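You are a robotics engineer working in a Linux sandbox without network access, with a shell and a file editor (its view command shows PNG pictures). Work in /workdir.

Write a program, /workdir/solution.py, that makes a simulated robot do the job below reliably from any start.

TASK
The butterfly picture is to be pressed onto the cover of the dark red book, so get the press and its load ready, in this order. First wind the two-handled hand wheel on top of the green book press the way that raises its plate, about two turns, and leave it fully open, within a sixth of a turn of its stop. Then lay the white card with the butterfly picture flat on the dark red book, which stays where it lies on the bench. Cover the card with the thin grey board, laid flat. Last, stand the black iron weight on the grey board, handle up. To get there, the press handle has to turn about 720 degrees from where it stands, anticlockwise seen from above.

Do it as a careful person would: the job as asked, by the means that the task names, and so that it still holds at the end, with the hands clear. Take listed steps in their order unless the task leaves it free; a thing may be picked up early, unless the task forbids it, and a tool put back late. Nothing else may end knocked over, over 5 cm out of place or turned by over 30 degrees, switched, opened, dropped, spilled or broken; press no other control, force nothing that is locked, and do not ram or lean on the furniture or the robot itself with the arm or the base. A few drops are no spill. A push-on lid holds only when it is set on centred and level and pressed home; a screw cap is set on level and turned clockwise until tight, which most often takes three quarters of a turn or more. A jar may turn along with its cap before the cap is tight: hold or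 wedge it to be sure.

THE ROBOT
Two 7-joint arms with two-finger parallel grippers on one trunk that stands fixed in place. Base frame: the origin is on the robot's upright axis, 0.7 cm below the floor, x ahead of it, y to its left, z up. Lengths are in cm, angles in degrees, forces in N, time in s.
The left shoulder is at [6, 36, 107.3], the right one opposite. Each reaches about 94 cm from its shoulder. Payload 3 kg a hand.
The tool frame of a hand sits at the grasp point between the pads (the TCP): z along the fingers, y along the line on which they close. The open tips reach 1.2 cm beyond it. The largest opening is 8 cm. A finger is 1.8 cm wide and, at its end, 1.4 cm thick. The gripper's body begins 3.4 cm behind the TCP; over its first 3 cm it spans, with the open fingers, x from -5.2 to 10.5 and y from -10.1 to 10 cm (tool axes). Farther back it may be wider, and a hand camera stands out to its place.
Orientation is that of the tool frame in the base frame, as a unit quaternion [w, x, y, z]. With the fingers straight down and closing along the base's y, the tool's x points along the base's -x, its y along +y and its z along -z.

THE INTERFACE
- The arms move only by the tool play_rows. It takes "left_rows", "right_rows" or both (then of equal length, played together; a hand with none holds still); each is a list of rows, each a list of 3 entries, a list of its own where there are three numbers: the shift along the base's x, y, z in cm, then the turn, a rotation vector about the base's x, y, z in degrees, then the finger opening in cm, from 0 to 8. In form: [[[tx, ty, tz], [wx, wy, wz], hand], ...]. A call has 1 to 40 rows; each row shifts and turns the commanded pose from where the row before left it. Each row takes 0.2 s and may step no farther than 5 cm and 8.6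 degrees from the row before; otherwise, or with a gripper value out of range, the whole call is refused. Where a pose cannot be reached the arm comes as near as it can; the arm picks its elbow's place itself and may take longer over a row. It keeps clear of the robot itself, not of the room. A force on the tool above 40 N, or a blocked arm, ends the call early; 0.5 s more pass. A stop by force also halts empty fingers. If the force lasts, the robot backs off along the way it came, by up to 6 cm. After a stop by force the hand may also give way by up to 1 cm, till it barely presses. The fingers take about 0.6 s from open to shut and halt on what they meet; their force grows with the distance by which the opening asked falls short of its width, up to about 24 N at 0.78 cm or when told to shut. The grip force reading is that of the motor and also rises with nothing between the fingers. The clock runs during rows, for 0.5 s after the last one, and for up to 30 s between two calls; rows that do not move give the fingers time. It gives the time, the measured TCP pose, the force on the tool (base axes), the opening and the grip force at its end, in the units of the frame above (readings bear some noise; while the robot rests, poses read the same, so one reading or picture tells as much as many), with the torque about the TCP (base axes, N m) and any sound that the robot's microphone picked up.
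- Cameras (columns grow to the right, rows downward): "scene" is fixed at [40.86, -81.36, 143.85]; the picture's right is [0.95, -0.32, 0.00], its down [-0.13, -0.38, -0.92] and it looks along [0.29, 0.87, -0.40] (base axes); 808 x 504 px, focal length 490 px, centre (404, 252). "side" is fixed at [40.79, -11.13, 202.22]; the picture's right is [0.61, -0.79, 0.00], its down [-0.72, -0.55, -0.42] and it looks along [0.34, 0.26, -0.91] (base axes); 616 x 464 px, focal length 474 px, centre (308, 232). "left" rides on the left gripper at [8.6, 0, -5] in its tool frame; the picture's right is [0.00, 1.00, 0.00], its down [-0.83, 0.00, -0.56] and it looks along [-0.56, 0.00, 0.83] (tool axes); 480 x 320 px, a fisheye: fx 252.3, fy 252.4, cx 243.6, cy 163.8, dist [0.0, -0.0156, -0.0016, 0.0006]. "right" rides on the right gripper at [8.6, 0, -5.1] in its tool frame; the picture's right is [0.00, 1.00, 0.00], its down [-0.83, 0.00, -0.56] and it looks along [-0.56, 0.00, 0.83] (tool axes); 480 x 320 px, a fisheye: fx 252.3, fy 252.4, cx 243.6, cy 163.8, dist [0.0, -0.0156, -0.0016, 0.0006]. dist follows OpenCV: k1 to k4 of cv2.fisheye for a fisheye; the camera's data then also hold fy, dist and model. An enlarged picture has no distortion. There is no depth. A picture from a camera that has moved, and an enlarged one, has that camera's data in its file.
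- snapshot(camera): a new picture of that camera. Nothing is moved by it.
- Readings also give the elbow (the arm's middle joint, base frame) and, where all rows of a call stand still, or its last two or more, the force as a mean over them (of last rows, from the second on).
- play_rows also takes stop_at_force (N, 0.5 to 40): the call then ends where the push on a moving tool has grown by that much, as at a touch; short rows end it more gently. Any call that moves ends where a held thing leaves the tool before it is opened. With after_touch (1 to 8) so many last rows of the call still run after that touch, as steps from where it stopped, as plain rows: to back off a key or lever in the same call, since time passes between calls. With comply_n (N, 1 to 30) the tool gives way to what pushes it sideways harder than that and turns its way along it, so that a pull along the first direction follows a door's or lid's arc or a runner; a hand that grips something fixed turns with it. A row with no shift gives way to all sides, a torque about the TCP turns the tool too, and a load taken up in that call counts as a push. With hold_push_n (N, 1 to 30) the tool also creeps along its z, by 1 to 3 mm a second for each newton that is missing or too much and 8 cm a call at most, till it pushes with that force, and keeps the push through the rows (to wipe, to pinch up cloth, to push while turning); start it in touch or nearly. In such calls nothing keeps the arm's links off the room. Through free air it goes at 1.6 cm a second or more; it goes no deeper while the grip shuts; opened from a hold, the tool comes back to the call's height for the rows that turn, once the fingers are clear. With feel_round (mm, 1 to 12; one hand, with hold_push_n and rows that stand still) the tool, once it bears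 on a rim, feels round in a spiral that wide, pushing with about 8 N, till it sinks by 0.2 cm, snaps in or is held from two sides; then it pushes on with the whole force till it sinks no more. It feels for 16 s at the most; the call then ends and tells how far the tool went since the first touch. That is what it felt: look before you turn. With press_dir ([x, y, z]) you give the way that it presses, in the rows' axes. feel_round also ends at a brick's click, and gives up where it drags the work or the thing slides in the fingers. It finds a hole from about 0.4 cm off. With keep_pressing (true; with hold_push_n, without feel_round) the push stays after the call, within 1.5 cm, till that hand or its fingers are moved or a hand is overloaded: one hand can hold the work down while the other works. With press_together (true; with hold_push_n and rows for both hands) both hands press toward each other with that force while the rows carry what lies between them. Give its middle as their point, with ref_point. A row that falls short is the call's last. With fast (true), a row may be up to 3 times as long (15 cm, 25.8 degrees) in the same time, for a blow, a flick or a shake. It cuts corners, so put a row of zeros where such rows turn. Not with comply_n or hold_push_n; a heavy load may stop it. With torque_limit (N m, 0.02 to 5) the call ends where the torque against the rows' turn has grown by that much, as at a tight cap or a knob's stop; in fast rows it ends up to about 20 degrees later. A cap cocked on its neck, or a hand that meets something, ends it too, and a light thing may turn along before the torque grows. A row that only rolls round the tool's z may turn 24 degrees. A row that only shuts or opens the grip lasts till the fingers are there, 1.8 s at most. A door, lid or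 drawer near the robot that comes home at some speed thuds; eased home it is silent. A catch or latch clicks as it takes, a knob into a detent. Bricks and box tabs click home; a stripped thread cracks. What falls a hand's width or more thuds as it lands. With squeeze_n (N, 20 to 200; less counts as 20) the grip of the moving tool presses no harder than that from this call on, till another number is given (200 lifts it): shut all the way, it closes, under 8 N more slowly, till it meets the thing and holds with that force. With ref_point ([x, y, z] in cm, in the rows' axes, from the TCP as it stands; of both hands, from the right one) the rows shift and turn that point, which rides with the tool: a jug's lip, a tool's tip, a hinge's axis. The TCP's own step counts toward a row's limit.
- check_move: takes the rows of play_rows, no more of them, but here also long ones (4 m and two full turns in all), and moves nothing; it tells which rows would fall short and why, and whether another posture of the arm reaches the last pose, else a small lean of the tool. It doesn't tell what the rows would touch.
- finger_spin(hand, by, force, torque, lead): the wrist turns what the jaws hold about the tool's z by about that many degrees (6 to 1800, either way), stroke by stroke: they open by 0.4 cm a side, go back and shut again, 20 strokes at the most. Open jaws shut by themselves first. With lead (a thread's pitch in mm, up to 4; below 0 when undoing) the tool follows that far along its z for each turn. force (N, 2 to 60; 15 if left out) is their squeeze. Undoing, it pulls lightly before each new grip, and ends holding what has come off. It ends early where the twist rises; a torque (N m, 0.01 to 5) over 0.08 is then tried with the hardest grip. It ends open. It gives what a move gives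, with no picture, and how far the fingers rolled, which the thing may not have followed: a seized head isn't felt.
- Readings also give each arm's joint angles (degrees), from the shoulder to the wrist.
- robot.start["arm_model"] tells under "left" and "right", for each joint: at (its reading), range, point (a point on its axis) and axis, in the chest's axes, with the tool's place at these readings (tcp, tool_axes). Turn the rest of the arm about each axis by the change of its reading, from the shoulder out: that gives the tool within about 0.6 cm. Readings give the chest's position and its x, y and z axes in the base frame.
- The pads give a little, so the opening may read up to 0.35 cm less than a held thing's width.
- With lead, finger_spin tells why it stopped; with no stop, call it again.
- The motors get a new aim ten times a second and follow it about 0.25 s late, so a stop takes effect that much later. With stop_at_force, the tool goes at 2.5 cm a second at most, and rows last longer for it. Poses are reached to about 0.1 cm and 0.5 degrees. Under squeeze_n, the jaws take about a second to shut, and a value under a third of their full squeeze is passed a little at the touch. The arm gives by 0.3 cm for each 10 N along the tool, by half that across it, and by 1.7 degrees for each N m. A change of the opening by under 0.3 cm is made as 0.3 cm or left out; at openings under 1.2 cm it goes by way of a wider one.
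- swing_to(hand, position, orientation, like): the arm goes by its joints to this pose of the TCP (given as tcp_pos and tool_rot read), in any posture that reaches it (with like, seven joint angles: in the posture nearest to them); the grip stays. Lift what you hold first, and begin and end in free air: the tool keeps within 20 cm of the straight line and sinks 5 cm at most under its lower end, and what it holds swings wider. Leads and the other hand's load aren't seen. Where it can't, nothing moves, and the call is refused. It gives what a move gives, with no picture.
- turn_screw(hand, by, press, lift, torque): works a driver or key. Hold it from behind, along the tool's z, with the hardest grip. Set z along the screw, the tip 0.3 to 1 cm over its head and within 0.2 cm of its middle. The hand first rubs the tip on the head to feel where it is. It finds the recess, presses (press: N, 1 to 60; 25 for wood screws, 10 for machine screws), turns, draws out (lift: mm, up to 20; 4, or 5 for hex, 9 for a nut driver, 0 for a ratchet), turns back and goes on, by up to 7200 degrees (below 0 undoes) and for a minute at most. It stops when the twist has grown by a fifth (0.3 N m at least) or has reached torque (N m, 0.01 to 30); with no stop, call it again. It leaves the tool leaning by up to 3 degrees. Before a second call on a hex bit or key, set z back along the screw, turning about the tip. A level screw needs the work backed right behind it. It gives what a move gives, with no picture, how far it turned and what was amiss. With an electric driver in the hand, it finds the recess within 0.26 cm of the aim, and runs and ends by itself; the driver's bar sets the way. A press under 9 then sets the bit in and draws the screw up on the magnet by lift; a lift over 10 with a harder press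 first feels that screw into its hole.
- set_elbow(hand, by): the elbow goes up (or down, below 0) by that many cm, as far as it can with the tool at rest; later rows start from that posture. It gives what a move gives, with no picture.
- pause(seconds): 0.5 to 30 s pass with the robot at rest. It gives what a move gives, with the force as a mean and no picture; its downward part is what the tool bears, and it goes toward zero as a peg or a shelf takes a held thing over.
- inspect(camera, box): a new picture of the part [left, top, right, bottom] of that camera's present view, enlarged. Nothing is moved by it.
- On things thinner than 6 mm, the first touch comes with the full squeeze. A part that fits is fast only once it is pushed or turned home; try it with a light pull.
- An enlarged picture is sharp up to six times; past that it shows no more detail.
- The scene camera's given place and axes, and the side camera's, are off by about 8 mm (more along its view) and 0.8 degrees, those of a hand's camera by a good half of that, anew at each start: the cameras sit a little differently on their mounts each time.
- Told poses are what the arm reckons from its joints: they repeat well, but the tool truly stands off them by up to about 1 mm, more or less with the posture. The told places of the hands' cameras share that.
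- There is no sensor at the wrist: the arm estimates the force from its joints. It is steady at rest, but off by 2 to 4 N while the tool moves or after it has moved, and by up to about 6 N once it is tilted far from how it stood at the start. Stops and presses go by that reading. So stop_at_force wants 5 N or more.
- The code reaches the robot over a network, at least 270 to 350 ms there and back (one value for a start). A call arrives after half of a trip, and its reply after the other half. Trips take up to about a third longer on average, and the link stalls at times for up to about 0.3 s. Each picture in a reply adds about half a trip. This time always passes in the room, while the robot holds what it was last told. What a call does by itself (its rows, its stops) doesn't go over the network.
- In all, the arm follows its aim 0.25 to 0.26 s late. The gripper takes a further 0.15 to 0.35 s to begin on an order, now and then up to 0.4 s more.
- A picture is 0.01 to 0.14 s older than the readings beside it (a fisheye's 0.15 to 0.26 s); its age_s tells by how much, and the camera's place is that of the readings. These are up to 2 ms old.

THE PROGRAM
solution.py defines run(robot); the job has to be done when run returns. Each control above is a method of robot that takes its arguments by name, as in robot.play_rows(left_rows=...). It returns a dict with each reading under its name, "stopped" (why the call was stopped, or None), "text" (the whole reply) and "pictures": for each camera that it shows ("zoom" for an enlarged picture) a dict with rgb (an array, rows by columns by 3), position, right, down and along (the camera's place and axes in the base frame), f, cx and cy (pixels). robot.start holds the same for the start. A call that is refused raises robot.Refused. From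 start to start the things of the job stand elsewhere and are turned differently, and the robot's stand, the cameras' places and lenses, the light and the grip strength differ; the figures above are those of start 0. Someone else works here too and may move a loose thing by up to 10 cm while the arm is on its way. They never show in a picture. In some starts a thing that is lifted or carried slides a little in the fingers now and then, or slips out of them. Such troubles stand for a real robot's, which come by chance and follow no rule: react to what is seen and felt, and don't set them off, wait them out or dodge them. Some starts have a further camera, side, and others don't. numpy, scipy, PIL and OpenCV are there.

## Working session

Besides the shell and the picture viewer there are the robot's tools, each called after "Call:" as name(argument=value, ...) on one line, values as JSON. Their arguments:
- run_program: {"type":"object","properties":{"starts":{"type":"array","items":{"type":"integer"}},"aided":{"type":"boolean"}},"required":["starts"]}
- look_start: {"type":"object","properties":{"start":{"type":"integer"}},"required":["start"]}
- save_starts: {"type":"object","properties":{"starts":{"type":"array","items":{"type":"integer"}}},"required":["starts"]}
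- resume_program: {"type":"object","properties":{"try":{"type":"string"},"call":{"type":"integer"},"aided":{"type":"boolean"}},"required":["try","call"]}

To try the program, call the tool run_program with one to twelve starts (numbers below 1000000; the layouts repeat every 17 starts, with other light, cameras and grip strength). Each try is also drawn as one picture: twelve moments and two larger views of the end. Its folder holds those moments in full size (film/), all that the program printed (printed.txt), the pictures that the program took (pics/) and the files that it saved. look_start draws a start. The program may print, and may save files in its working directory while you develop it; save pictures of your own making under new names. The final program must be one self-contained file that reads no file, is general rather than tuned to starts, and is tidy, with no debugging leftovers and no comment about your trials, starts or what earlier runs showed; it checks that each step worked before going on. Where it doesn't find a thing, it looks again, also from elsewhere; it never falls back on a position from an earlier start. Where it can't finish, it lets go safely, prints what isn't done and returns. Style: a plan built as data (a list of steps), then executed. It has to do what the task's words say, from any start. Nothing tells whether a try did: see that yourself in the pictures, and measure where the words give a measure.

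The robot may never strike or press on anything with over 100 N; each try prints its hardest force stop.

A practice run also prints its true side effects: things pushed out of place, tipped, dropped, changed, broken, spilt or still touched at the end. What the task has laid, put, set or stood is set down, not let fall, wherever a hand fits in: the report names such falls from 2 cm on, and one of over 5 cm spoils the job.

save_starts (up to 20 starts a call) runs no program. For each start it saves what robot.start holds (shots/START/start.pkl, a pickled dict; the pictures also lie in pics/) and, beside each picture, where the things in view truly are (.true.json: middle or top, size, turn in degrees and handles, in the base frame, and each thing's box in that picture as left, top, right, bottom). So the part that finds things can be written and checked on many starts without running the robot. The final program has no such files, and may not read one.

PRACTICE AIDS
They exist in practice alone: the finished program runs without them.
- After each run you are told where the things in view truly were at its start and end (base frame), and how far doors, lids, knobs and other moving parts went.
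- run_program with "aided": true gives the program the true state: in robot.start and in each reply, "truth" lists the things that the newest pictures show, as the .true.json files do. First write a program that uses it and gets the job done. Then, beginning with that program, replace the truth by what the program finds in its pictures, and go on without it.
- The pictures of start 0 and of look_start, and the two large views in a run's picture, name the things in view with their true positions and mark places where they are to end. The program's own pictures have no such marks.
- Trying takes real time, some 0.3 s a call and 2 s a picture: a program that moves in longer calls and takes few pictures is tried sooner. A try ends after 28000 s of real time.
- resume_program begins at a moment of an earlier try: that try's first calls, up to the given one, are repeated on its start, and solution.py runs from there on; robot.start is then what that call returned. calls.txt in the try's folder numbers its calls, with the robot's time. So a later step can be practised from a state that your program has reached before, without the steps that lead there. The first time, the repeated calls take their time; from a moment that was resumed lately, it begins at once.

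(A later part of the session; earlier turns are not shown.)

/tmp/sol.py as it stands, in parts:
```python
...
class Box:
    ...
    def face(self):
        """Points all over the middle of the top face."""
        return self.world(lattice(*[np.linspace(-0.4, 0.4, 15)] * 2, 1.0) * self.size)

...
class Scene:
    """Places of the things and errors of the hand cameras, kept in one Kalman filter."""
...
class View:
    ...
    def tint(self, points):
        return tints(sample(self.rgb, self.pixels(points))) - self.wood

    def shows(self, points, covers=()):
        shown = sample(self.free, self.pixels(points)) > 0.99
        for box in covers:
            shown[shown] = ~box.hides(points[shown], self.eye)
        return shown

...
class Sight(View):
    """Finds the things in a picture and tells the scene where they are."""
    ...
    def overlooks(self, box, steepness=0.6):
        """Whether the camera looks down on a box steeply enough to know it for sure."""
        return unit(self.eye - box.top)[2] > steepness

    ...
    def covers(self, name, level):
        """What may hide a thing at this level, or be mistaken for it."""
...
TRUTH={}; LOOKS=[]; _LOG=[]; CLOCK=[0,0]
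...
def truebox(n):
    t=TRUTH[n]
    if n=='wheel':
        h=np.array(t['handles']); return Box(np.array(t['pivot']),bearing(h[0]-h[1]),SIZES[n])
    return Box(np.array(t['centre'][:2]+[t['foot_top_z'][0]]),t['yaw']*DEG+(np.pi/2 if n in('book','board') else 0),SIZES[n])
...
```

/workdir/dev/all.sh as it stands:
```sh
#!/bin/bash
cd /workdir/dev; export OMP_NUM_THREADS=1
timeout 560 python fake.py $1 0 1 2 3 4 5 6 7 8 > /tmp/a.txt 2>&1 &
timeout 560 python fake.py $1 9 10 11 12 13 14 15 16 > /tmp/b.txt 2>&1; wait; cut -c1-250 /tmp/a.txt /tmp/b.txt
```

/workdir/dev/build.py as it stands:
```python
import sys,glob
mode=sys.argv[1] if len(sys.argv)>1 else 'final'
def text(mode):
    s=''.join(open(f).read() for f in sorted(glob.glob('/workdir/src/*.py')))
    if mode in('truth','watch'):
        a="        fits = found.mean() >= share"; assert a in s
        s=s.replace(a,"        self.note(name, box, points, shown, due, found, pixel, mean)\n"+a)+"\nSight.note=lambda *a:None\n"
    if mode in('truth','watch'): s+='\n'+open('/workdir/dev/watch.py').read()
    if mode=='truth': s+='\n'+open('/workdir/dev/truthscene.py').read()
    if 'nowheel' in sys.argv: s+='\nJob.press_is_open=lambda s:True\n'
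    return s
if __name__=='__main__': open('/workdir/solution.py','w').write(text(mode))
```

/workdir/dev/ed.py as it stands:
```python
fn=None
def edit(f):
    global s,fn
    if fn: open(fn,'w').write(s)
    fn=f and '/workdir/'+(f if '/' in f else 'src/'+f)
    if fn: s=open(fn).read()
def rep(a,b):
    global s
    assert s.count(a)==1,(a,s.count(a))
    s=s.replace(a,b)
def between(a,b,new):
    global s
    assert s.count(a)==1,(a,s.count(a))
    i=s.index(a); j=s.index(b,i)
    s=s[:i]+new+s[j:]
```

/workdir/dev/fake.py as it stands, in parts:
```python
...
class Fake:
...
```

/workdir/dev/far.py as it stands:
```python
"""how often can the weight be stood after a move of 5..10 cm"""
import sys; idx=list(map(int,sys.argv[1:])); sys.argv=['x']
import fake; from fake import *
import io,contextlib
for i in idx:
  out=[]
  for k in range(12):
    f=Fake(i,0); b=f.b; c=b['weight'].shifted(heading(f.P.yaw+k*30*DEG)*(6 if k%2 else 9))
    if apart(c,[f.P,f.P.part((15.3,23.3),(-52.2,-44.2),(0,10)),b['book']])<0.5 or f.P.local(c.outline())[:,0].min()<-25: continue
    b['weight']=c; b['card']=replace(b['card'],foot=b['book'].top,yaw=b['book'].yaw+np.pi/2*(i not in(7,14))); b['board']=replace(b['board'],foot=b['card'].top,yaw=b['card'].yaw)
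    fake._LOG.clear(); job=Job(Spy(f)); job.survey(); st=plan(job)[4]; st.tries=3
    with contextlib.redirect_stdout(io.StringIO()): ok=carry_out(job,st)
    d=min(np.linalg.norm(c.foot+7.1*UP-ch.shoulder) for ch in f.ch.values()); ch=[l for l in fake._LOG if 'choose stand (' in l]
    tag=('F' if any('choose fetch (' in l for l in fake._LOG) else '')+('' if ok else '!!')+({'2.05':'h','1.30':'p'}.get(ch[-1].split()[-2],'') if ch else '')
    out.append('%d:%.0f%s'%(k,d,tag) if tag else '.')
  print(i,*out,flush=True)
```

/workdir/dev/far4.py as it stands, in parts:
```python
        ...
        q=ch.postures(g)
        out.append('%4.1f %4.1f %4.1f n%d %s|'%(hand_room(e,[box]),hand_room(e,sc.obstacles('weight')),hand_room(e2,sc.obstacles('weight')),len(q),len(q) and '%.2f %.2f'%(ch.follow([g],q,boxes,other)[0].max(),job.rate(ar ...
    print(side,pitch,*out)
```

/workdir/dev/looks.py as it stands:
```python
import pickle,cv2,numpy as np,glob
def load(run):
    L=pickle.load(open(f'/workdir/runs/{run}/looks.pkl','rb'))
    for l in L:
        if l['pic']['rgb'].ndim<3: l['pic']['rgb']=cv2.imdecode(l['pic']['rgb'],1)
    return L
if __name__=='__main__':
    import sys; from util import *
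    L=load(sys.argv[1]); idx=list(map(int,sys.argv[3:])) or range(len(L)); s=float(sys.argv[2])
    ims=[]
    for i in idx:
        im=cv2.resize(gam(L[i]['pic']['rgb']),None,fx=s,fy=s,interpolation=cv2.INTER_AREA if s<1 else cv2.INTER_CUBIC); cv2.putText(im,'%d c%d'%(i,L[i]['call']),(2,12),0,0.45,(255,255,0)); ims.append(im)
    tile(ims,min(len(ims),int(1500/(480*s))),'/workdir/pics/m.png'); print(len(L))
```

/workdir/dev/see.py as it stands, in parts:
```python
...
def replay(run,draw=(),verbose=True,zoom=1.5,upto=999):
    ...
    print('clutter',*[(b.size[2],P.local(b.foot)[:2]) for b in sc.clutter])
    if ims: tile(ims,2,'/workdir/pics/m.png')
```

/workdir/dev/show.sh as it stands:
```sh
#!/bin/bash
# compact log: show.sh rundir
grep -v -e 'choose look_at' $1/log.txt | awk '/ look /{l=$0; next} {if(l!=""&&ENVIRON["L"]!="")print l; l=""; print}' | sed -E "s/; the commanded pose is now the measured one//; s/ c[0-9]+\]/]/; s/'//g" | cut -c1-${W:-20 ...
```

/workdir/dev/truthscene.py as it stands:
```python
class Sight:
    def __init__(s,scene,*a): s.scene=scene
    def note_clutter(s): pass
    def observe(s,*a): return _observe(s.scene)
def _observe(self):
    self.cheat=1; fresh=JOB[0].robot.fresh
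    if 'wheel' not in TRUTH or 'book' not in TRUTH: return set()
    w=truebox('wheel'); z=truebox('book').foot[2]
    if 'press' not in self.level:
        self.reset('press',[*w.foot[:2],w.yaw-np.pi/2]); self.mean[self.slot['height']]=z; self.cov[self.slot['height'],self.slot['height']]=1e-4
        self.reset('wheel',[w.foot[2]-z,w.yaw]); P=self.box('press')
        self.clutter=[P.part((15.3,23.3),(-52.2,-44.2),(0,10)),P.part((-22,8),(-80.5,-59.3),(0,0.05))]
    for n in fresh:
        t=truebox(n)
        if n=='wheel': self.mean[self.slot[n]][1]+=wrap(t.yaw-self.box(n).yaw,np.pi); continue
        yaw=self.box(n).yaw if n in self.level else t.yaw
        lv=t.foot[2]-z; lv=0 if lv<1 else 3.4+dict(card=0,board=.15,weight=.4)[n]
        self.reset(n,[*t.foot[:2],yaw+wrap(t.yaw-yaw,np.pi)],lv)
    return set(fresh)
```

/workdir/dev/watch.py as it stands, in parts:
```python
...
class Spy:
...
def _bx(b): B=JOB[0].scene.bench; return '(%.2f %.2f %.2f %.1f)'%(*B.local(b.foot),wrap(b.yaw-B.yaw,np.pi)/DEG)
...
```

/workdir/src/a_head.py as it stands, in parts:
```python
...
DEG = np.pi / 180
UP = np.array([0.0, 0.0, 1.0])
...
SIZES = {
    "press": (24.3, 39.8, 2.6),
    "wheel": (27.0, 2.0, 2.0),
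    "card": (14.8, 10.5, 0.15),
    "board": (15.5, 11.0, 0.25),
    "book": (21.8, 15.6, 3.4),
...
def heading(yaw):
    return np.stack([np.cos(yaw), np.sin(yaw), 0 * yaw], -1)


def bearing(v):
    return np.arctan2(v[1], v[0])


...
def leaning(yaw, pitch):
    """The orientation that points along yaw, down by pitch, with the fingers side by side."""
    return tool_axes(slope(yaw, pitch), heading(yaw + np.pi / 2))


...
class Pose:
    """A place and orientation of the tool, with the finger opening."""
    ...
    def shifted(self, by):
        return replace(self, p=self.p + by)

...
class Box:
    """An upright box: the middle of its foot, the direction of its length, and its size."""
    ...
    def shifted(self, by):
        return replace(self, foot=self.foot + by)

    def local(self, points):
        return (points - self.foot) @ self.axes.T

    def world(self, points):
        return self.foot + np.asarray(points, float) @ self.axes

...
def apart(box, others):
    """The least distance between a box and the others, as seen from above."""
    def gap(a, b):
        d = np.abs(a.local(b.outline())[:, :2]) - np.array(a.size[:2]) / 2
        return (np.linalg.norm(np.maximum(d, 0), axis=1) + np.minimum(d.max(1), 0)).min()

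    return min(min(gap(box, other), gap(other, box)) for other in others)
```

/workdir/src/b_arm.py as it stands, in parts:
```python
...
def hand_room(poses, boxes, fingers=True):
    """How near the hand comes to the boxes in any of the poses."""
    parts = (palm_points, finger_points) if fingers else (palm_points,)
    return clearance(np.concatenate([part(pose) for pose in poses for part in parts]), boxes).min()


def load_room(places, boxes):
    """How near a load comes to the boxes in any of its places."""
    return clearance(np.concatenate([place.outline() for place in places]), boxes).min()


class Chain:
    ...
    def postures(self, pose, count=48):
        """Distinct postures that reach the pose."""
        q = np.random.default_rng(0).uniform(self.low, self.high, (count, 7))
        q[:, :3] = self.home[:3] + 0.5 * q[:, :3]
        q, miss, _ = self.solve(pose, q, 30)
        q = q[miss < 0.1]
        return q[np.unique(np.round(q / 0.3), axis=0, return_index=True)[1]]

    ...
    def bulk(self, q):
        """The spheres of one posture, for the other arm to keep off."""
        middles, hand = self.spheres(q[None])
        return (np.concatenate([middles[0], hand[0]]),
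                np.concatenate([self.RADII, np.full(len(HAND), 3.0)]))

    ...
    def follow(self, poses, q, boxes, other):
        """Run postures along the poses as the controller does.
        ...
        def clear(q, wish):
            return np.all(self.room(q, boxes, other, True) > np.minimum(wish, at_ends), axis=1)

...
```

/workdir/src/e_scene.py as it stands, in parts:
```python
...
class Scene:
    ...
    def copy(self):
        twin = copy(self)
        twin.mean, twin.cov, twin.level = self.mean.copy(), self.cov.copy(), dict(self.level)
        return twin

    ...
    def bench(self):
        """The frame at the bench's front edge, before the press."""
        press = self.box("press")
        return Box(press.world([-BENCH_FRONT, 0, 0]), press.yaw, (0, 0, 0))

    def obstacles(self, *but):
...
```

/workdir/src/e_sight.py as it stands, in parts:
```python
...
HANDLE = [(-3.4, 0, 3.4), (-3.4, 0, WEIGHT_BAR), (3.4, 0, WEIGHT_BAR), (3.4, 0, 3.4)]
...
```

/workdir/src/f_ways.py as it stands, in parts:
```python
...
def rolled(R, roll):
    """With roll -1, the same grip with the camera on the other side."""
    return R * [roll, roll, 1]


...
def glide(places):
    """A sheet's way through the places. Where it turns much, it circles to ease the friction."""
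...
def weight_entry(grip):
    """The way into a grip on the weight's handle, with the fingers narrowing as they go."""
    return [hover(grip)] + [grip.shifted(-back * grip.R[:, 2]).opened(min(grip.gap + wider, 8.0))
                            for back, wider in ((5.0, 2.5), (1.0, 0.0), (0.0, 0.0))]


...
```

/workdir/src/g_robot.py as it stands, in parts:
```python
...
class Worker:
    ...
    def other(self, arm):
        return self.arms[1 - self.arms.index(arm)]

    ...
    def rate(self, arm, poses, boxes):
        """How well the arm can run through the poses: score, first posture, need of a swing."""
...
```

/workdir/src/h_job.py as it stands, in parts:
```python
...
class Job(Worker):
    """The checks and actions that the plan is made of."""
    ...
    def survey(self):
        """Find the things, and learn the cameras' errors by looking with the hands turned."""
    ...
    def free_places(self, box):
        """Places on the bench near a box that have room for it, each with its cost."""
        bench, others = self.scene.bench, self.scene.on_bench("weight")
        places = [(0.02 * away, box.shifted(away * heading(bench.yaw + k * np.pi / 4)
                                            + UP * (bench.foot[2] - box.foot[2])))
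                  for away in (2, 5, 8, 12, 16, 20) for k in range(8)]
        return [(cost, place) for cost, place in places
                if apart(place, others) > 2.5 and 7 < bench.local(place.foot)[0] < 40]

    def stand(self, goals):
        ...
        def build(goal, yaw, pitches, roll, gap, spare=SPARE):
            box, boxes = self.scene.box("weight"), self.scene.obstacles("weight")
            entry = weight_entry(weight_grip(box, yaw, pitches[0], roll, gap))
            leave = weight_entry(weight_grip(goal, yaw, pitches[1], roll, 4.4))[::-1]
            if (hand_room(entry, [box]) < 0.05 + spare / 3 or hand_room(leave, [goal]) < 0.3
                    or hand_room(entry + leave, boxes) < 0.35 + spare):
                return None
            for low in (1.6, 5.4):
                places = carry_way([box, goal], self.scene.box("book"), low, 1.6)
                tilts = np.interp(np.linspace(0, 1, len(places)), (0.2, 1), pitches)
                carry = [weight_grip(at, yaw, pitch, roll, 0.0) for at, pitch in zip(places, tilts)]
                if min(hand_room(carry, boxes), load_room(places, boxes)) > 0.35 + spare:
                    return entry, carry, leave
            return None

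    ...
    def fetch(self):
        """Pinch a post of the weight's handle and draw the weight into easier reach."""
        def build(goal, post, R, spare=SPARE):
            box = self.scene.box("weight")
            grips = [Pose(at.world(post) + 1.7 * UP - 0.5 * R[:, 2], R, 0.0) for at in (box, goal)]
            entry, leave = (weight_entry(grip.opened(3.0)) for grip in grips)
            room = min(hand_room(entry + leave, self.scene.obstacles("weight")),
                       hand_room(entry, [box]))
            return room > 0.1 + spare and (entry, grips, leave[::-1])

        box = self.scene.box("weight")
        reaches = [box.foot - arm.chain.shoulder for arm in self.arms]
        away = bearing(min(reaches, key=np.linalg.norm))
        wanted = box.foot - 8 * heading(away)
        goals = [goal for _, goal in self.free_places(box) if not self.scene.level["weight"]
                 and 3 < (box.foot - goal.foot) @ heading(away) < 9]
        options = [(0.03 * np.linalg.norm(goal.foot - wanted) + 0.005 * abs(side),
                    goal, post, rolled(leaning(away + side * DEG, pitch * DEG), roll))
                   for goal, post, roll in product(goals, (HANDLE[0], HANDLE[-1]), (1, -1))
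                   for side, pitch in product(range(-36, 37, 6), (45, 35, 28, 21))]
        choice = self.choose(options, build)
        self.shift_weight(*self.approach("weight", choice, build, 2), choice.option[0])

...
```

```bash
cd /workdir/dev; export OMP_NUM_THREADS=1; cat > far5.py <<'E'
import sys; i,k=map(int,sys.argv[1:]); sys.argv=['x']
import fake; from fake import *
f=Fake(i,0); b=f.b; c=b['weight'].shifted(heading(f.P.yaw+k*30*DEG)*(6 if k%2 else 9))
b['weight']=c; b['card']=replace(b['card'],foot=b['book'].top,yaw=b['book'].yaw+np.pi/2*(i not in(7,14))); b['board']=replace(b['board'],foot=b['card'].top,yaw=b['card'].yaw)
job=Job(Spy(f)); job.survey(); sc=job.scene; B=sc.bench
box=sc.box('weight'); arm=min(job.arms,key=lambda a:np.linalg.norm(a.chain.shoulder-box.foot)); ch=arm.chain
print(fake._bx(box),fake._bx(sc.box('book')),arm.name,B.local(ch.shoulder))
away=bearing(box.foot-ch.shoulder)
goals=[g for _,g in job.free_places(box) if 3<(box.foot-g.foot)@heading(away)<9]
print([B.local(g.foot) for g in goals])
o=job.other(arm); other=o.chain.bulk(job.rest[o]); boxes=sc.obstacles()
for side in range(-36,37,12):
  for pitch in (45,35,21):
    out=[]
    for post in (HANDLE[0],HANDLE[-1]):
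      for roll in (-1,):
        R=rolled(leaning(away+side*DEG,pitch*DEG),roll)
        g=Pose(box.world(post)+1.7*UP-0.5*R[:,2],R,3.0); e=weight_entry(g)
        q=ch.postures(g)
        out.append('%4.1f %4.1f D%.1f n%d %s|'%(hand_room(e,sc.obstacles('weight')),hand_room(e,[box]),np.linalg.norm(g.p-ch.shoulder),len(q),len(q) and '%.2f %.2f'%(ch.follow([g],q,boxes,other)[0].max(),job.rate(arm,e+[g],boxes)[0])))
    print(side,pitch,*out)
E
python far5.py 14 9; python far5.py 1 0 | head -8
```

```text
(33.00 -60.09 0.00 3.4) (17.10 -29.28 0.00 0.4) left [-33.57   3.06  26.33]
[]
-36 45  1.8  0.6 D91.6 n7 0.91 1.00| -1.6  0.6 D96.1 n0 0|
-36 35  1.9  0.6 D91.6 n13 1.00 0.84| -2.0  0.6 D96.1 n0 0|
-36 21  1.9  0.6 D91.5 n15 1.00 -inf| -3.5  0.6 D96.1 n0 0|
-24 45  3.0  0.6 D91.5 n15 0.85 0.39| -2.6  0.6 D96.1 n0 0|
-24 35  2.9  0.6 D91.5 n17 1.00 1.00| -2.9  0.6 D96.1 n0 0|
-24 21  2.2  0.6 D91.5 n15 1.00 0.79| -2.8  0.6 D96.0 n0 0|
-12 45  3.4  0.6 D91.5 n11 0.99 0.74| -1.7  0.6 D96.1 n0 0|
-12 35  3.6  0.6 D91.5 n17 0.82 1.00| -1.6  0.6 D96.0 n0 0|
-12 21  2.2  0.6 D91.5 n20 1.00 1.00| -1.6  0.6 D96.0 n0 0|
0 45  3.9  0.6 D91.5 n11 1.00 0.77| -0.6  0.6 D96.1 n0 0|
0 35  3.9  0.6 D91.5 n12 0.82 0.75| -1.0  0.6 D96.0 n0 0|
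0 21  2.2  0.6 D91.5 n19 0.40 -0.02| -0.9  0.6 D96.0 n0 0|
12 45  3.9  0.6 D91.5 n13 1.00 0.78| -0.2  0.6 D96.1 n0 0|
12 35  3.9  0.6 D91.5 n15 1.00 0.82|  0.4  0.6 D96.0 n0 0|
12 21  2.2  0.6 D91.5 n19 0.91 0.78|  1.1 -0.2 D96.0 n0 0|
24 45  3.9  0.6 D91.6 n16 1.00 0.79|  1.8  0.6 D96.1 n0 0|
24 35  3.9  0.6 D91.5 n15 1.00 0.81|  2.5  0.6 D96.0 n0 0|
24 21  2.2  0.6 D91.5 n17 1.00 0.81|  2.2 -1.0 D96.0 n0 0|
36 45  3.9  0.6 D91.6 n19 0.81 0.80|  3.9  0.6 D96.1 n0 0|
36 35  3.9  0.6 D91.6 n15 1.00 0.81|  3.9  0.6 D96.1 n0 0|
36 21  2.2  0.6 D91.5 n19 1.00 0.83|  2.2 -1.0 D96.1 n0 0|
(46.73 -36.17 0.00 -89.0) (16.99 -29.19 0.00 -0.0) right [-45.12 -59.3   24.82]
[array([ 38.73, -36.17,   0.  ])]
-36 45  0.4  0.6 D97.2 n0 0| -0.7  0.6 D95.7 n0 0|
-36 35 -2.5  0.6 D97.2 n0 0| -1.0  0.6 D95.7 n0 0|
-36 21 -2.8  0.6 D97.2 n0 0| -0.9  0.6 D95.6 n0 0|
-24 45  0.1  0.6 D97.2 n0 0| -1.1  0.6 D95.6 n0 0|
-24 35 -1.3  0.6 D97.1 n0 0| -1.0  0.6 D95.6 n0 0|
-24 21 -1.5  0.6 D97.1 n0 0| -1.6  0.6 D95.6 n0 0|
```

```bash
cd /workdir/dev; export OMP_NUM_THREADS=1; cat > e_.py <<'E'
from ed import *
edit('h_job.py')
rep('''        return [(cost, place) for cost, place in places
                if apart(place, others) > 2.5 and 7 < bench.local(place.foot)[0] < 40]
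''','''        solid = [other for other in others if other.size[2] > 1]
        return [(cost + 0.3 * (apart(place, others) < 2.5), place) for cost, place in places
                if apart(place, solid) > 1.5 and 7 < bench.local(place.foot)[0] < 42]
''')
rep('''            box = self.scene.box("weight")
            grips = [Pose(''','''            box, boxes = self.scene.box("weight"), self.scene.obstacles("weight")
            grips = [Pose(''')
rep('''            room = min(hand_room(entry + leave, self.scene.obstacles("weight")),
                       hand_room(entry, [box]))
''','''            room = min(hand_room(entry + leave, boxes), hand_room(entry, [box]),
                       load_room(glide([box, goal])[1:], boxes))
''')
rep('''        goals = [goal for _, goal in self.free_places(box) if not self.scene.level["weight"]
                 and 3 < (box.foot - goal.foot) @ heading(away) < 9]
        options = [(0.03 * np.linalg.norm(goal.foot - wanted) + 0.005 * abs(side),
                    goal, post, rolled(leaning(away + side * DEG, pitch * DEG), roll))
                   for goal, post, roll in product(goals, (HANDLE[0], HANDLE[-1]), (1, -1))
''','''        goals = [(cost, goal) for cost, goal in self.free_places(box)
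                 if 3 < (box.foot - goal.foot) @ heading(away) < 9
                 and not self.scene.level["weight"]]
        options = [(cost + 0.05 * np.linalg.norm(goal.foot - wanted) + 0.005 * abs(side),
                    goal, post, rolled(leaning(away + side * DEG, pitch * DEG), roll))
                   for (cost, goal), post, roll in product(goals, (HANDLE[0], HANDLE[-1]), (1, -1))
''')
edit(None)
E
python e_.py; cat > far6.py <<'E'
import sys; sys.argv=['x']
import fake; from fake import *
from looks import load
L=load('050_start103'); f=Fake(1,0); job=Job(Spy(f)); sc=job.scene
sc.mean,sc.cov,sc.level=[copy(x) for x in L[-1]['state']]
B=sc.bench
sc.clutter=[Box(B.world([44.2,-48.1,0]),B.yaw,SIZES['pot'])]
job.approach=lambda *a:1/0
try: job.fetch()
except ZeroDivisionError: pass
print(fake._LOG)
E
python far6.py; (timeout 570 python far.py 1 2 11 12 > /tmp/a.txt 2>&1 & timeout 570 python far.py 13 14 16 > /tmp/b.txt 2>&1; wait); cat /tmp/a.txt /tmp/b.txt
```

```text
["[0 t0 c3]  choose fetch ('0.35', 'right', 'swing 89', '(35.96 -34.17 0.00 88.4) 195/0/195 R(-20,28,+1)')"]
1 0:96!! 1:94F 2:94F 3:90F . . . .
2 . . . . . . . 11:91F
11 . . . . . . 10:95F
12 2:91F . . . . . .
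13 1:90F . . . . . . . .
14 . . . . . 8:92F 9:94F 10:98!! 11:96F
16 1:94F 2:94F . . . . . . 11:93F
```

```bash
cd /workdir; for r in 045_start73 045_start94 050_start101 050_start102 050_start97 050_start99; do echo "== $r"; L=1 W=170 dev/show.sh runs/$r | grep -B5 -A3 'board is not seen' | grep -v 'drew back'; done; python dev/build.py watch
```

```text
== 045_start73
[201 t481]  choose transfer_way (0.75, left, , (1.90 -48.32 0.00 88.3) Hold(q1 a-0.1 s0 r1) 0)
[201 t481] slide board (4.44 -48.32 0.00 88.3) -> (1.90 -48.32 0.00 88.3)
[201 t481]  choose slide (1.00, right, , 1.00 1.00 -0.09 1.50 1 6.50)
[207 t497]  look right
[207 t497]   MISSED board 24
[207 t497] TROUBLE lay the board is not seen where it was
[214 t514]  look right board(4.44 -48.30 0.00 88.4)e[-0.03 -0.13 0.06 0.4] card(16.89 -29.85 3.40 -89.8)e[0.07 -0.03 0.06 0.2] weight(19.14 -53.00 0.00 52.0)e[-0.00 -0.09
[214 t514]  choose transfer_way None
== 045_start94
[207 t491]  choose transfer_way (0.48, right, , (1.90 -47.15 0.00 0.0) Hold(q0 a0.0 s30 r1) 3.14)
[207 t491] slide board (11.07 -47.15 0.00 0.0) -> (1.90 -47.15 0.00 0.0)
[207 t491]  choose slide (0.95, right, , 1.00 1.00 0.01 1.50 1 6.50)
[214 t518]  look right
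[214 t518]   MISSED board 30
[214 t518] TROUBLE lay the board is not seen where it was
[221 t535]  look right board(8.89 -51.88 0.00 -1.5)e[0.08 -0.05 -0.05 -0.0] book(13.22 -33.29 0.00 1.1)e[-0.06 -0.02 -0.05 -0.4] card(13.11 -33.37 3.40 -89.1)e[0.04 -0.01
[221 t535]  choose transfer_way (0.53, right, , (1.90 -51.88 0.00 -1.5) Hold(q0 a-0.1 s30 r1) 3.14)
== 050_start101
[195 t467]  choose transfer_way (0.33, left, , (1.90 -47.11 0.00 -67.5) Hold(q1 a1.5 s0 r1) 0)
[195 t467] slide board (9.19 -50.11 0.00 -0.1) -> (1.90 -47.11 0.00 -67.5)
[195 t467]  choose slide (0.96, right, , 1.00 1.00 -0.26 1.50 1 6.50)
[201 t498]  look right
[201 t498]   MISSED board 27
[201 t498] TROUBLE lay the board is not seen where it was
[208 t516]  look right board(14.70 -49.29 0.00 -0.5)e[0.06 0.01 0.09 -0.2] book(17.83 -32.19 0.00 5.4)e[-0.02 0.03 0.09 -0.3] card(17.70 -32.23 3.40 -84.8)e[0.06 0.09 0.0
[208 t516]  choose transfer_way (0.36, left, , (1.90 -49.29 0.00 -67.5) Hold(q1 a1.5 s0 r1) 0)
== 050_start102
[191 t470]  choose transfer_way (0.75, left, , (1.90 -48.07 0.00 66.3) Hold(q3 a-1.6 s0 r1) 0)
[191 t470] slide board (8.82 -48.07 0.00 66.3) -> (1.90 -48.07 0.00 66.3)
[191 t470]  choose slide (0.95, right, , 1.00 1.00 -0.00 1.50 1 6.50)
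[195 t483]  look right card(16.50 -28.55 3.40 89.6)e[-0.09 0.03 0.08 -0.5] weight(22.89 -51.03 0.00 46.3)e[0.04 -0.17 0.08 0.1]
[195 t483]   MISSED board 23
[195 t483] TROUBLE lay the board is not seen where it was
[199 t489]  look right card(16.49 -28.55 3.40 89.7)e[-0.10 0.02 0.08 -0.5] weight(22.89 -51.02 0.00 46.2)e[0.04 -0.16 0.08 0.1]
[199 t489]   MISSED board 24
[201 t492]  look right board(8.82 -48.03 0.00 66.3)e[-0.03 -0.13 0.09 0.2] book(16.94 -28.40 0.00 -0.0)e[-0.15 -0.02 0.09 -0.2] card(16.47 -28.57 3.40 89.7)e[-0.12 0.01 0
== 050_start97
[219 t503]  choose transfer_way (0.77, left, swing 80, None Hold(q1 a-0.3 s0 r1) 3.14)
[219 t503] transfer board
[221 t508]   detour 1.00 n2 cpu 0.4
[225 t515]  look left
[225 t515]   MISSED board 32
[225 t515] TROUBLE lay the board is not seen where it was
[227 t519]   detour 1.00 n2 cpu 0.4
[231 t528]  look right board(1.86 -48.80 0.00 85.1)e[0.01 -0.03 0.07 -0.2] card(16.86 -30.23 3.40 -89.6)e[0.05 0.07 0.07 0.1]
[231 t528]  choose transfer_way (0.99, right, , None Hold(q1 a-0.3 s0 r-1) 3.14)
== 050_start99
[221 t544]  choose transfer_way (0.75, left, , (1.90 -47.74 0.00 -21.6) Hold(q0 a-1.4 s0 r1) 3.14)
[221 t544] slide board (14.99 -47.74 0.00 -21.6) -> (1.90 -47.74 0.00 -21.6)
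[221 t544]  choose slide (1.00, left, , 1.00 1.00 0.75 1.50 1 6.50)
[227 t560]  look left
[227 t560]   MISSED board 27
[227 t560] TROUBLE lay the board is not seen where it was
[234 t577]  look left board(9.47 -45.44 0.00 -20.9)e[0.13 -0.03 0.08 -0.1] book(16.92 -29.33 0.00 -0.0)e[-0.03 -0.05 0.08 -0.3] card(17.14 -29.40 3.40 -0.9)e[0.08 -0.05 0
[234 t577]  choose transfer_way (0.76, left, , (1.90 -45.44 0.00 -20.9) Hold(q0 a-1.4 s0 r1) 3.14)
```

```bash
cd /workdir/dev; export OMP_NUM_THREADS=1; sed -n 70,90p see.py; cat > tmp.py <<'E'
import sys; sys.argv=['x']
from see import *
ims=[]
for r,idx in (('045_start73',[24]),('050_start102',[23,24]),('050_start97',[32])):
    ims+=replay(r,idx,False,1.5,max(idx))[3]
cv2.imwrite('/workdir/pics/m.png',np.vstack([np.hstack(ims[:2]),np.hstack(ims[2:])])[...,::-1])
E
python tmp.py; sed -n 203,375p ../src/e_sight.py
```

```text
    return sc,P,E,ims
if __name__=='__main__':
    sc,P,E,ims=replay(A[0],list(map(int,A[1:])),not os.environ.get('Q'))
    for c in('left','right'): print(c,sc.value(c)[:3],sc.value(c)[3:]/DEG)
    print('clutter',*[(b.size[2],P.local(b.foot)[:2]) for b in sc.clutter])
    if ims: tile(ims,2,'/workdir/pics/m.png')
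            return False
        inner = np.array(board.size) / 2 - [1, 1, 0]
        beside = board.world(board.local(points).clip(-inner, inner))       # in the same light
        tint, grey = self.tint(points), self.tint(beside)
        evidence = likeness("card", tint) * (1 + (tint[:, 0] > grey[:, 0] + 0.2)) - 1
        steps = np.arange(-4, 4.1, 0.4)
        best = max((Box(board.world([x, y, 0]), board.yaw + turn * DEG, card.size)
                    for x, y, turn in product(steps, steps, range(-9, 10, 3))), key=fit)
        if fit(best) > fit(replace(card, yaw=board.yaw + wrap(card.yaw - board.yaw, np.pi))) + 40:
            scene.expect("card", best, LEVELS["card"])
        return True

    def covers(self, name, level):
        """What may hide a thing at this level, or be mistaken for it."""
        scene, margin = self.scene, 0.15 if name in LOOSE else 1.5
        if "press" not in scene.level:
            return []
        boxes = [scene.box("press").part(*ranges) for ranges in PRESS[(name == "press"):]]
        for other in set(LOOSE) & set(scene.level) - {name}:
            box = scene.box(other)
            if scene.level[other] > level or box.size[2] > level + 1:
                boxes.append(grown(box, margin))
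        return boxes + [box for box in scene.clutter if box.size[2] > 1]

    def guesses(self, name):
        """Where a thing may be: values, level, leeway, and the share of its outline to be found."""
        scene = self.scene
        old = scene.box(name) if name in scene.level else None
        leeway, share = (1.3, 0.2) if name in LOOSE else (3.0, 0.6)
        if old:
            for reach in (0.35, leeway):
                yield scene.value(name).copy(), scene.level[name], reach, share
            shown = self.shows(old.outline(), self.covers(name, scene.level[name]))
            if name == "press" or shown.mean() < 0.6:
                return
        if name == "wheel":
            yield self.wheel_guess(), 0.0, leeway, 0.6
            return
        levels = {0.0, LEVELS.get(name, 0.0) * ("book" in scene.level)}
        found = [(*match, level) for level in levels for match in self.search(name, level, 0.35)]
        for _, box, level in sorted(found, key=lambda match: -match[0]):
            if self.overlooks(box) or name == "press":
                yaw = old.yaw + wrap(box.yaw - old.yaw, np.pi) if old else box.yaw
                yield [*box.foot[:2], yaw], level, leeway, 0.7 if name == "weight" else 0.6

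    def wheel_guess(self):
        """The wheel's rise, and the bearing at which most brass lies on its two grips."""
        wheel = self.scene.box("wheel")
        yaws = wheel.yaw + np.arange(-90, 90) * DEG
        radii = WHEEL_RADIUS + np.arange(-2.0, 2.1, 0.5)[:, None]
        grips = (wheel.foot + np.outer(np.arange(GRIP_TOP), UP)[:, None]
                 + np.concatenate([radii, -radii]) * heading(yaws[:, None, None]))
        brass = likeness("wheel", self.tint(grips)).sum((1, 2))
        return self.scene.value("wheel")[0], yaws[brass.argmax()]

    def evidence(self, name, points, level):
        """From -1 to 1, whether the picture shows the thing at the points; 0 where it can't."""
        tint = self.tint(points)
        if name == "weight" and self.scene.level.get("board"):      # there only darkness tells
            board = self.scene.box("board")
            grey = np.percentile(self.tint(board.face())[..., 0], 85)
            tint[board.hides(3 * points - 2 * self.eye, self.eye), 0] -= grey - 0.3
        return (2 * likeness(name, tint) - 1) * self.shows(points, self.covers(name, level))

    def search(self, name, level, least):
        """The best matches of a thing's shape in a view from above, each as score and box."""
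        scene, size = self.scene, np.array(SIZES[name])
        if name == "press":
            frame, ranges = Box(UP * scene.value("height"), 0.0, size), ((20, 120), (-90, 110))
        else:
            frame, ranges = scene.bench, ((0, 55), (-95, 27))
        height = size[2] if name == "book" else min(size[2], 3.0) / 2
        points = frame.world(lattice(*(np.arange(*r, self.CELL) for r in ranges), level + height))
        evidence = self.evidence(name, points, level)
        if np.sum(evidence > 0) * self.CELL ** 2 < 0.2 * size[0] * size[1]:
            return []
        count = int(np.hypot(*size[:2] / 2 + 2) / self.CELL)
        cells = lattice(*[np.arange(-count, count + 1) * self.CELL] * 2)
        yaws, scores = np.arange(-90, 90, 5) * DEG, []
        for yaw in yaws:
            local = Box(np.zeros(3), yaw, size).local(cells)
            outside = (np.abs(local) - size / 2)[..., :2].max(-1)
            rim = (outside > 0) & (outside < 2) & ((local[..., 0] < 0) | (name != "press"))
            kernel = 0.6 * (outside < 0) / np.sum(outside < 0) - 0.4 * rim / rim.sum()
            scores.append(cv2.filter2D(evidence, -1, kernel, borderType=cv2.BORDER_CONSTANT))
            if name == "press":     # the robot stands before the bench, not in it
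                scores[-1] *= points @ heading(yaw) > BENCH_FRONT + 30
        best, turn = np.max(scores, axis=0), frame.yaw + yaws[np.argmax(scores, axis=0)]
        if level:
            best *= scene.box("book").spans(points)
        found = []
        while best.max() > least and len(found) < 3:
            peak = np.unravel_index(best.argmax(), best.shape)
            found.append((best[peak], Box(points[peak] - UP * height, turn[peak], SIZES[name])))
            best[np.linalg.norm(points - points[peak], axis=-1) < size[1] / 2] = 0
        return found

    def spot(self, name):
        """Find a thing by its edges, where it was or else anywhere. True if it is seen."""
        scene = self.scene
        for values, level, leeway, share in self.guesses(name):
            trial = scene.copy()
            trial.reset(name, values, level)
            misses = self.trace(trial, name, leeway, share)
            if misses:
                moved = scene.level.get(name) != level or absorb(scene, misses)[2] > 30
                mean, cov, _ = absorb(trial if moved else scene, misses, TRUST.get(name, 1.0))
                before = scene.box(name) if name in scene.level else None
                scene.mean, scene.cov, scene.level[name] = mean, cov, level
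                if name == "book" and moved and before:
                    scene.carry_along(before)
                return True
        return False

    def trace(self, scene, name, leeway, share):
        """Fit a thing's outline to the edges. Gives their misses as a function of the state."""
        def misses(state):
            off = self.pixels(scene.box(name, state).world(local), state) - pixel
            return (np.sum(off * normal, axis=1) * scale / np.hypot(0.15, 0.9 * scale))[found]

        mean, covers = scene.mean, self.covers(name, scene.level[name])
        for reach in [r for r in (3.0, 2.0, 1.3, 0.7, 0.35, 0.15) if r <= leeway]:
            box = scene.box(name, mean)
            local, directions = contour(name, box, self.eye)
            points = box.world(local)
            scale = np.linalg.norm(points - self.eye, axis=1) / self.lens["f"]
            shown = self.shows(points, covers)
            pixel, normal, found = self.edges(name, points, directions @ box.axes, mean, reach)
            found &= shown
            if found.mean() < share / 2:
                return None
            mean = absorb(scene, misses, state=mean, robust=True)[0]
        # Over the floor, in deep shade and at a shaded foot, an edge need not show.
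        lit = (self.tint(points)[:, 0] > -1.5) & ((local[:, 2] > 0) | (name != "weight"))
        due = found | (shown & lit & (scene.bench.local(points)[:, 0] > 0))
        lengthwise = np.abs(directions[:, 0]) > 0.5
        fits = found.mean() >= share and all(found[sides].sum() >= 0.6 * due[sides].sum() - 1
                                             for sides in (lengthwise, ~lengthwise))
        box = scene.box(name, mean)
        if fits and scene.allows(name, box) and self.has_face(name, box, covers):
            return misses
        return None

    def has_face(self, name, box, covers):
        """Whether the top of a box looks like the thing; of the sheets, the card has a picture."""
        tint = self.tint(box.face())[self.shows(box.face(), covers)]
        if name == "wheel" or len(tint) < 50:
            return name in MARKS
        patterned = np.ptp(np.percentile(tint[:, 1], [10, 90])) > 0.28
        coloured = likeness(name, tint).mean() > 0.4
        return coloured and (name in MARKS or patterned == (name == "card"))


def fit_weight(scene, sights, near):
    """Foot and axes of a weight that may lie anyhow near a point, from its silhouettes."""
    def placed(values):
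        axes = Rotation.from_euler("ZYX", values[2:]).as_matrix().T
        middle = near + np.append(values[:2], 0)
        floor = book.foot[2] + LEVELS["weight"] * book.spans(middle)
        foot = middle - axes[2] * size[2] / 2
        return np.append(foot[:2], floor - (shape @ axes)[:, 2].min()), axes

    def misfit(values):
        foot, axes = placed(values)
        points, total = foot + shape @ axes, 0.0
        for sight, evidence in zip(sights, maps):
            rays = points - sight.eye
            shadow = sight.eye + rays * (near - sight.eye)[2] / rays[:, 2:]
            cells = np.round((shadow - plane[0, 0])[:, 1::-1] / cell * 16).astype(np.int32)
            mask = np.zeros(evidence.shape, np.uint8)
            cv2.fillConvexPoly(mask, cv2.convexHull(cells[:8]), 1, shift=4)
            cv2.polylines(mask, [cells[8:]], False, 1, int(1 / cell), shift=4)
            total -= evidence[mask > 0].sum()
```

View /workdir/pics/m.png

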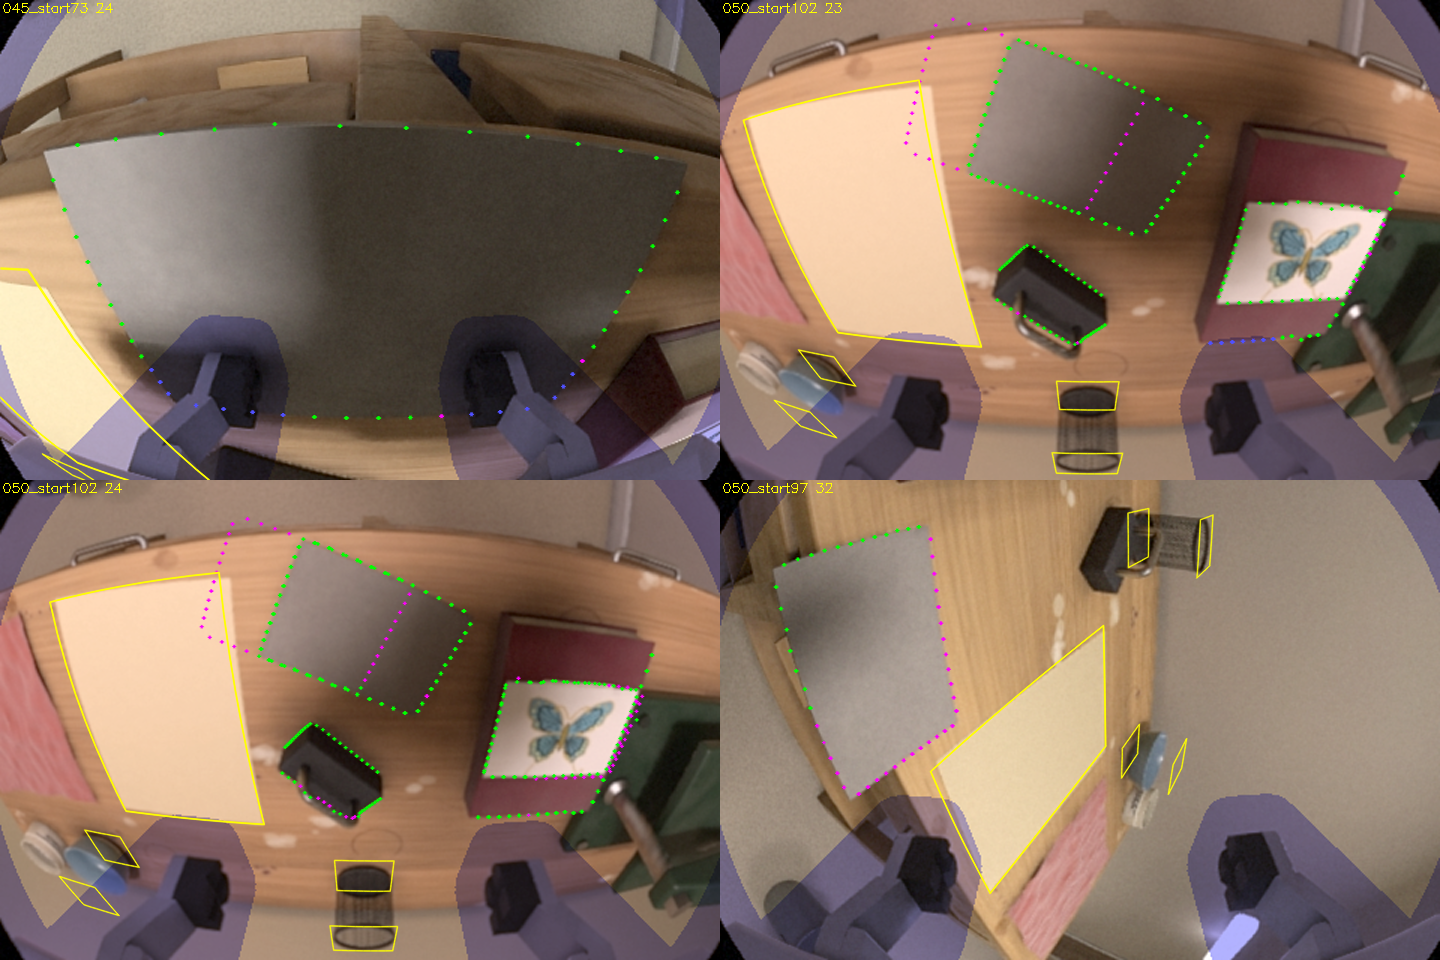

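```bash
cd /workdir/dev; export OMP_NUM_THREADS=1; cat > faces.py <<'E'
# collect face tints of true card/board in all recorded looks
import sys,glob,os,pickle; sys.argv=['x']
from build import text
exec(compile(text('watch'),'/tmp/sol.py','exec'))
from looks import load
import types
out=[]
for d in sorted(glob.glob('../runs/0[345]*_start*/looks.pkl')):
    run=d.split('/')[2]
    if run[:3] not in('035','039','045','050'): continue
    L=load(run); sc=Scene()
    for i,l in enumerate(L):
        if l.get('state') is None or len(l['state'][0])!=len(sc.mean): break
        TRUTH.clear(); TRUTH.update(l['truth'])
        sc.mean,sc.cov,sc.level=[copy(x) for x in l['state']]
        s=Sight(sc,types.SimpleNamespace(name=l['name'],pose=Pose(l['pose'][0],l['pose'][1],8.0),width=l['pose'][2]),l['pic'])
        if i<3: continue
        for n in('card','board'):
            if n not in l['fresh'] or (n=='card' and sc.level.get('board')): continue
            t=truebox(n); sh=s.shows(t.face(),s.covers(n,sc.level.get(n,0)))
            if sh.sum()>=50 and (s.overlooks(t) or l['subject']==n): out.append((run,i,n,l['name'],s.tint(t.face()),sh,l['subject']==n))
pickle.dump(out,open('/tmp/faces.pkl','wb')); print(len(out))
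E
python faces.py; cat > tmp.py <<'E'
import pickle,numpy as np
np.set_printoptions(precision=2,suppress=True,linewidth=200)
F=pickle.load(open('/tmp/faces.pkl','rb'))
for r,i,n,c,t,sh,sub in F:
    if n=='board' and (r,i) in(('045_start73',24),('050_start102',23),('050_start102',24),('050_start97',32)): print(r,i,c,np.percentile(t[sh],[10,50,90],axis=0).T.ravel())
def old(t,sh): return np.ptp(np.percentile(t[sh][:,1],[10,90]))
def rough(t,sh,ch=1,p=85):
    d=np.concatenate([np.abs(np.diff(t[...,ch],axis=0))[sh[1:]&sh[:-1]],np.abs(np.diff(t[...,ch],axis=1))[sh[:,1:]&sh[:,:-1]]]); return np.percentile(d,p)
def flat(t,sh,p=85): return np.percentile(np.abs(np.diff(t[sh][:,1])),p)
for f in(old,rough,flat,lambda t,s:flat(t,s,75),lambda t,s:flat(t,s,90)):
    print([ (n,np.percentile([f(t,sh) for r,i,m,c,t,sh,sub in F if m==n],[0,0.5,1,2,5,50,95,98,99,99.5,100]).round(2).tolist()) for n in('card','board')])
E
python tmp.py
```

```text
1824
045_start73 24 right [-1.21 -1.12  0.24 -0.55 -0.3  -0.26 -0.03  0.03  0.1 ]
050_start102 23 right [-0.97 -0.46  0.17 -0.56 -0.45 -0.27 -0.01  0.04  0.06]
050_start102 24 right [-0.94 -0.17  0.25 -0.57 -0.52 -0.29 -0.    0.05  0.07]
050_start97 32 left [ 0.33  0.79  0.87 -0.65 -0.64 -0.6   0.17  0.19  0.2 ]
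[('card', [0.32, 0.36, 0.38, 0.4, 0.44, 0.56, 0.88, 0.97, 0.99, 1.01, 1.11]), ('board', [0.01, 0.01, 0.01, 0.01, 0.01, 0.04, 0.23, 0.25, 0.27, 0.29, 0.3])]
[('card', [0.16, 0.19, 0.2, 0.21, 0.22, 0.32, 0.61, 0.66, 0.69, 0.72, 0.76]), ('board', [0.0, 0.01, 0.01, 0.01, 0.01, 0.02, 0.05, 0.07, 0.08, 0.09, 0.11])]
[('card', [0.12, 0.14, 0.14, 0.15, 0.17, 0.25, 0.55, 0.59, 0.62, 0.65, 0.69]), ('board', [0.0, 0.01, 0.01, 0.01, 0.01, 0.02, 0.07, 0.08, 0.1, 0.11, 0.12])]
[('card', [0.05, 0.07, 0.08, 0.08, 0.09, 0.13, 0.37, 0.41, 0.43, 0.46, 0.51]), ('board', [0.0, 0.0, 0.0, 0.0, 0.01, 0.01, 0.04, 0.06, 0.06, 0.07, 0.09])]
[('card', [0.18, 0.19, 0.19, 0.2, 0.23, 0.35, 0.65, 0.71, 0.74, 0.76, 0.79]), ('board', [0.0, 0.01, 0.01, 0.01, 0.01, 0.02, 0.08, 0.1, 0.12, 0.14, 0.17])]
```

```bash
cd /workdir/dev; cat > tmp.py <<'E'
import pickle,numpy as np
np.set_printoptions(precision=2,suppress=True,linewidth=200)
F=pickle.load(open('/tmp/faces.pkl','rb'))
def flat(t,sh,p=85): return np.percentile(np.abs(np.diff(t[sh][:,1])),p)
def flat2(t,sh,p=85): return np.percentile(np.abs(np.diff(t[sh][:,1],2)),p)
def mean(t,sh): return np.abs(np.diff(t[sh][:,1])).mean()
def red(t,sh): return np.ptp(np.percentile(t[sh][:,2],[10,90]))
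def light(t,sh): return np.percentile(t[sh][:,0],90)
def warm(t,sh): return np.percentile(t[sh][:,1],90)
def cold(t,sh): return np.percentile(t[sh][:,1],10)
for f in(lambda t,s:flat(t,s,94),flat2,mean,red,light,warm,cold):
    print(f.__name__,[ (n,np.percentile([f(t,sh) for r,i,m,c,t,sh,sub in F if m==n],[0,0.5,1,2,5,50,95,98,99,99.5,100]).round(3).tolist()) for n in('card','board')])
print([(r,i,c,round(float(light(t,sh)),2),sub) for r,i,m,c,t,sh,sub in F if m=='board' and light(t,sh)>0.65])
E
python tmp.py
```

```text
<lambda> [('card', [0.221, 0.24, 0.254, 0.262, 0.286, 0.434, 0.77, 0.846, 0.877, 0.926, 1.026]), ('board', [0.006, 0.007, 0.007, 0.008, 0.008, 0.024, 0.105, 0.133, 0.147, 0.176, 0.216])]
flat2 [('card', [0.159, 0.172, 0.178, 0.191, 0.215, 0.378, 0.834, 0.905, 0.95, 0.993, 1.066]), ('board', [0.007, 0.009, 0.009, 0.009, 0.011, 0.028, 0.114, 0.141, 0.163, 0.179, 0.194])]
mean [('card', [0.059, 0.062, 0.063, 0.066, 0.073, 0.102, 0.218, 0.24, 0.246, 0.254, 0.272]), ('board', [0.002, 0.003, 0.003, 0.003, 0.004, 0.01, 0.035, 0.042, 0.047, 0.051, 0.059])]
red [('card', [0.132, 0.142, 0.159, 0.167, 0.176, 0.223, 0.355, 0.388, 0.398, 0.414, 0.48]), ('board', [0.01, 0.013, 0.013, 0.014, 0.016, 0.036, 0.133, 0.16, 0.178, 0.193, 0.21])]
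light [('card', [-0.498, -0.334, -0.3, -0.17, 0.063, 0.859, 1.095, 1.154, 1.223, 1.244, 1.286]), ('board', [-1.241, -1.088, -1.05, -0.886, -0.384, 0.265, 0.498, 0.557, 0.583, 0.636, 0.868])]
warm [('card', [-0.697, -0.67, -0.66, -0.646, -0.606, -0.459, -0.143, -0.075, -0.043, -0.032, 0.061]), ('board', [-0.689, -0.683, -0.677, -0.663, -0.624, -0.481, -0.282, -0.254, -0.236, -0.224, -0.196])]
cold [('card', [-1.337, -1.287, -1.253, -1.238, -1.191, -1.019, -0.885, -0.846, -0.819, -0.787, -0.731]), ('board', [-0.714, -0.699, -0.695, -0.687, -0.657, -0.538, -0.463, -0.419, -0.379, -0.36, -0.337])]
[('035_start61', 28, 'left', 0.69, True), ('045_start94', 22, 'left', 0.67, False), ('050_start97', 32, 'left', 0.87, True)]
```

```bash
cd /workdir/dev; export OMP_NUM_THREADS=1; sed -i 's/\[10, 90\])) > 0.28/[10, 90])) > 0.31/' ../src/e_sight.py; grep -n "patterned =" ../src/e_sight.py; awk 'length>100' ../src/*.py; ./all.sh 0 | grep -v '\[\]$'; cd ..; python dev/build.py final; wc -l solution.py; python -c "import solution"
```

```text
351:        patterned = np.ptp(np.percentile(tint[:, 1], [10, 90])) > 0.31
353:        return coloured and (name in MARKS or patterned == (name == "card"))
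1810 solution.py
```

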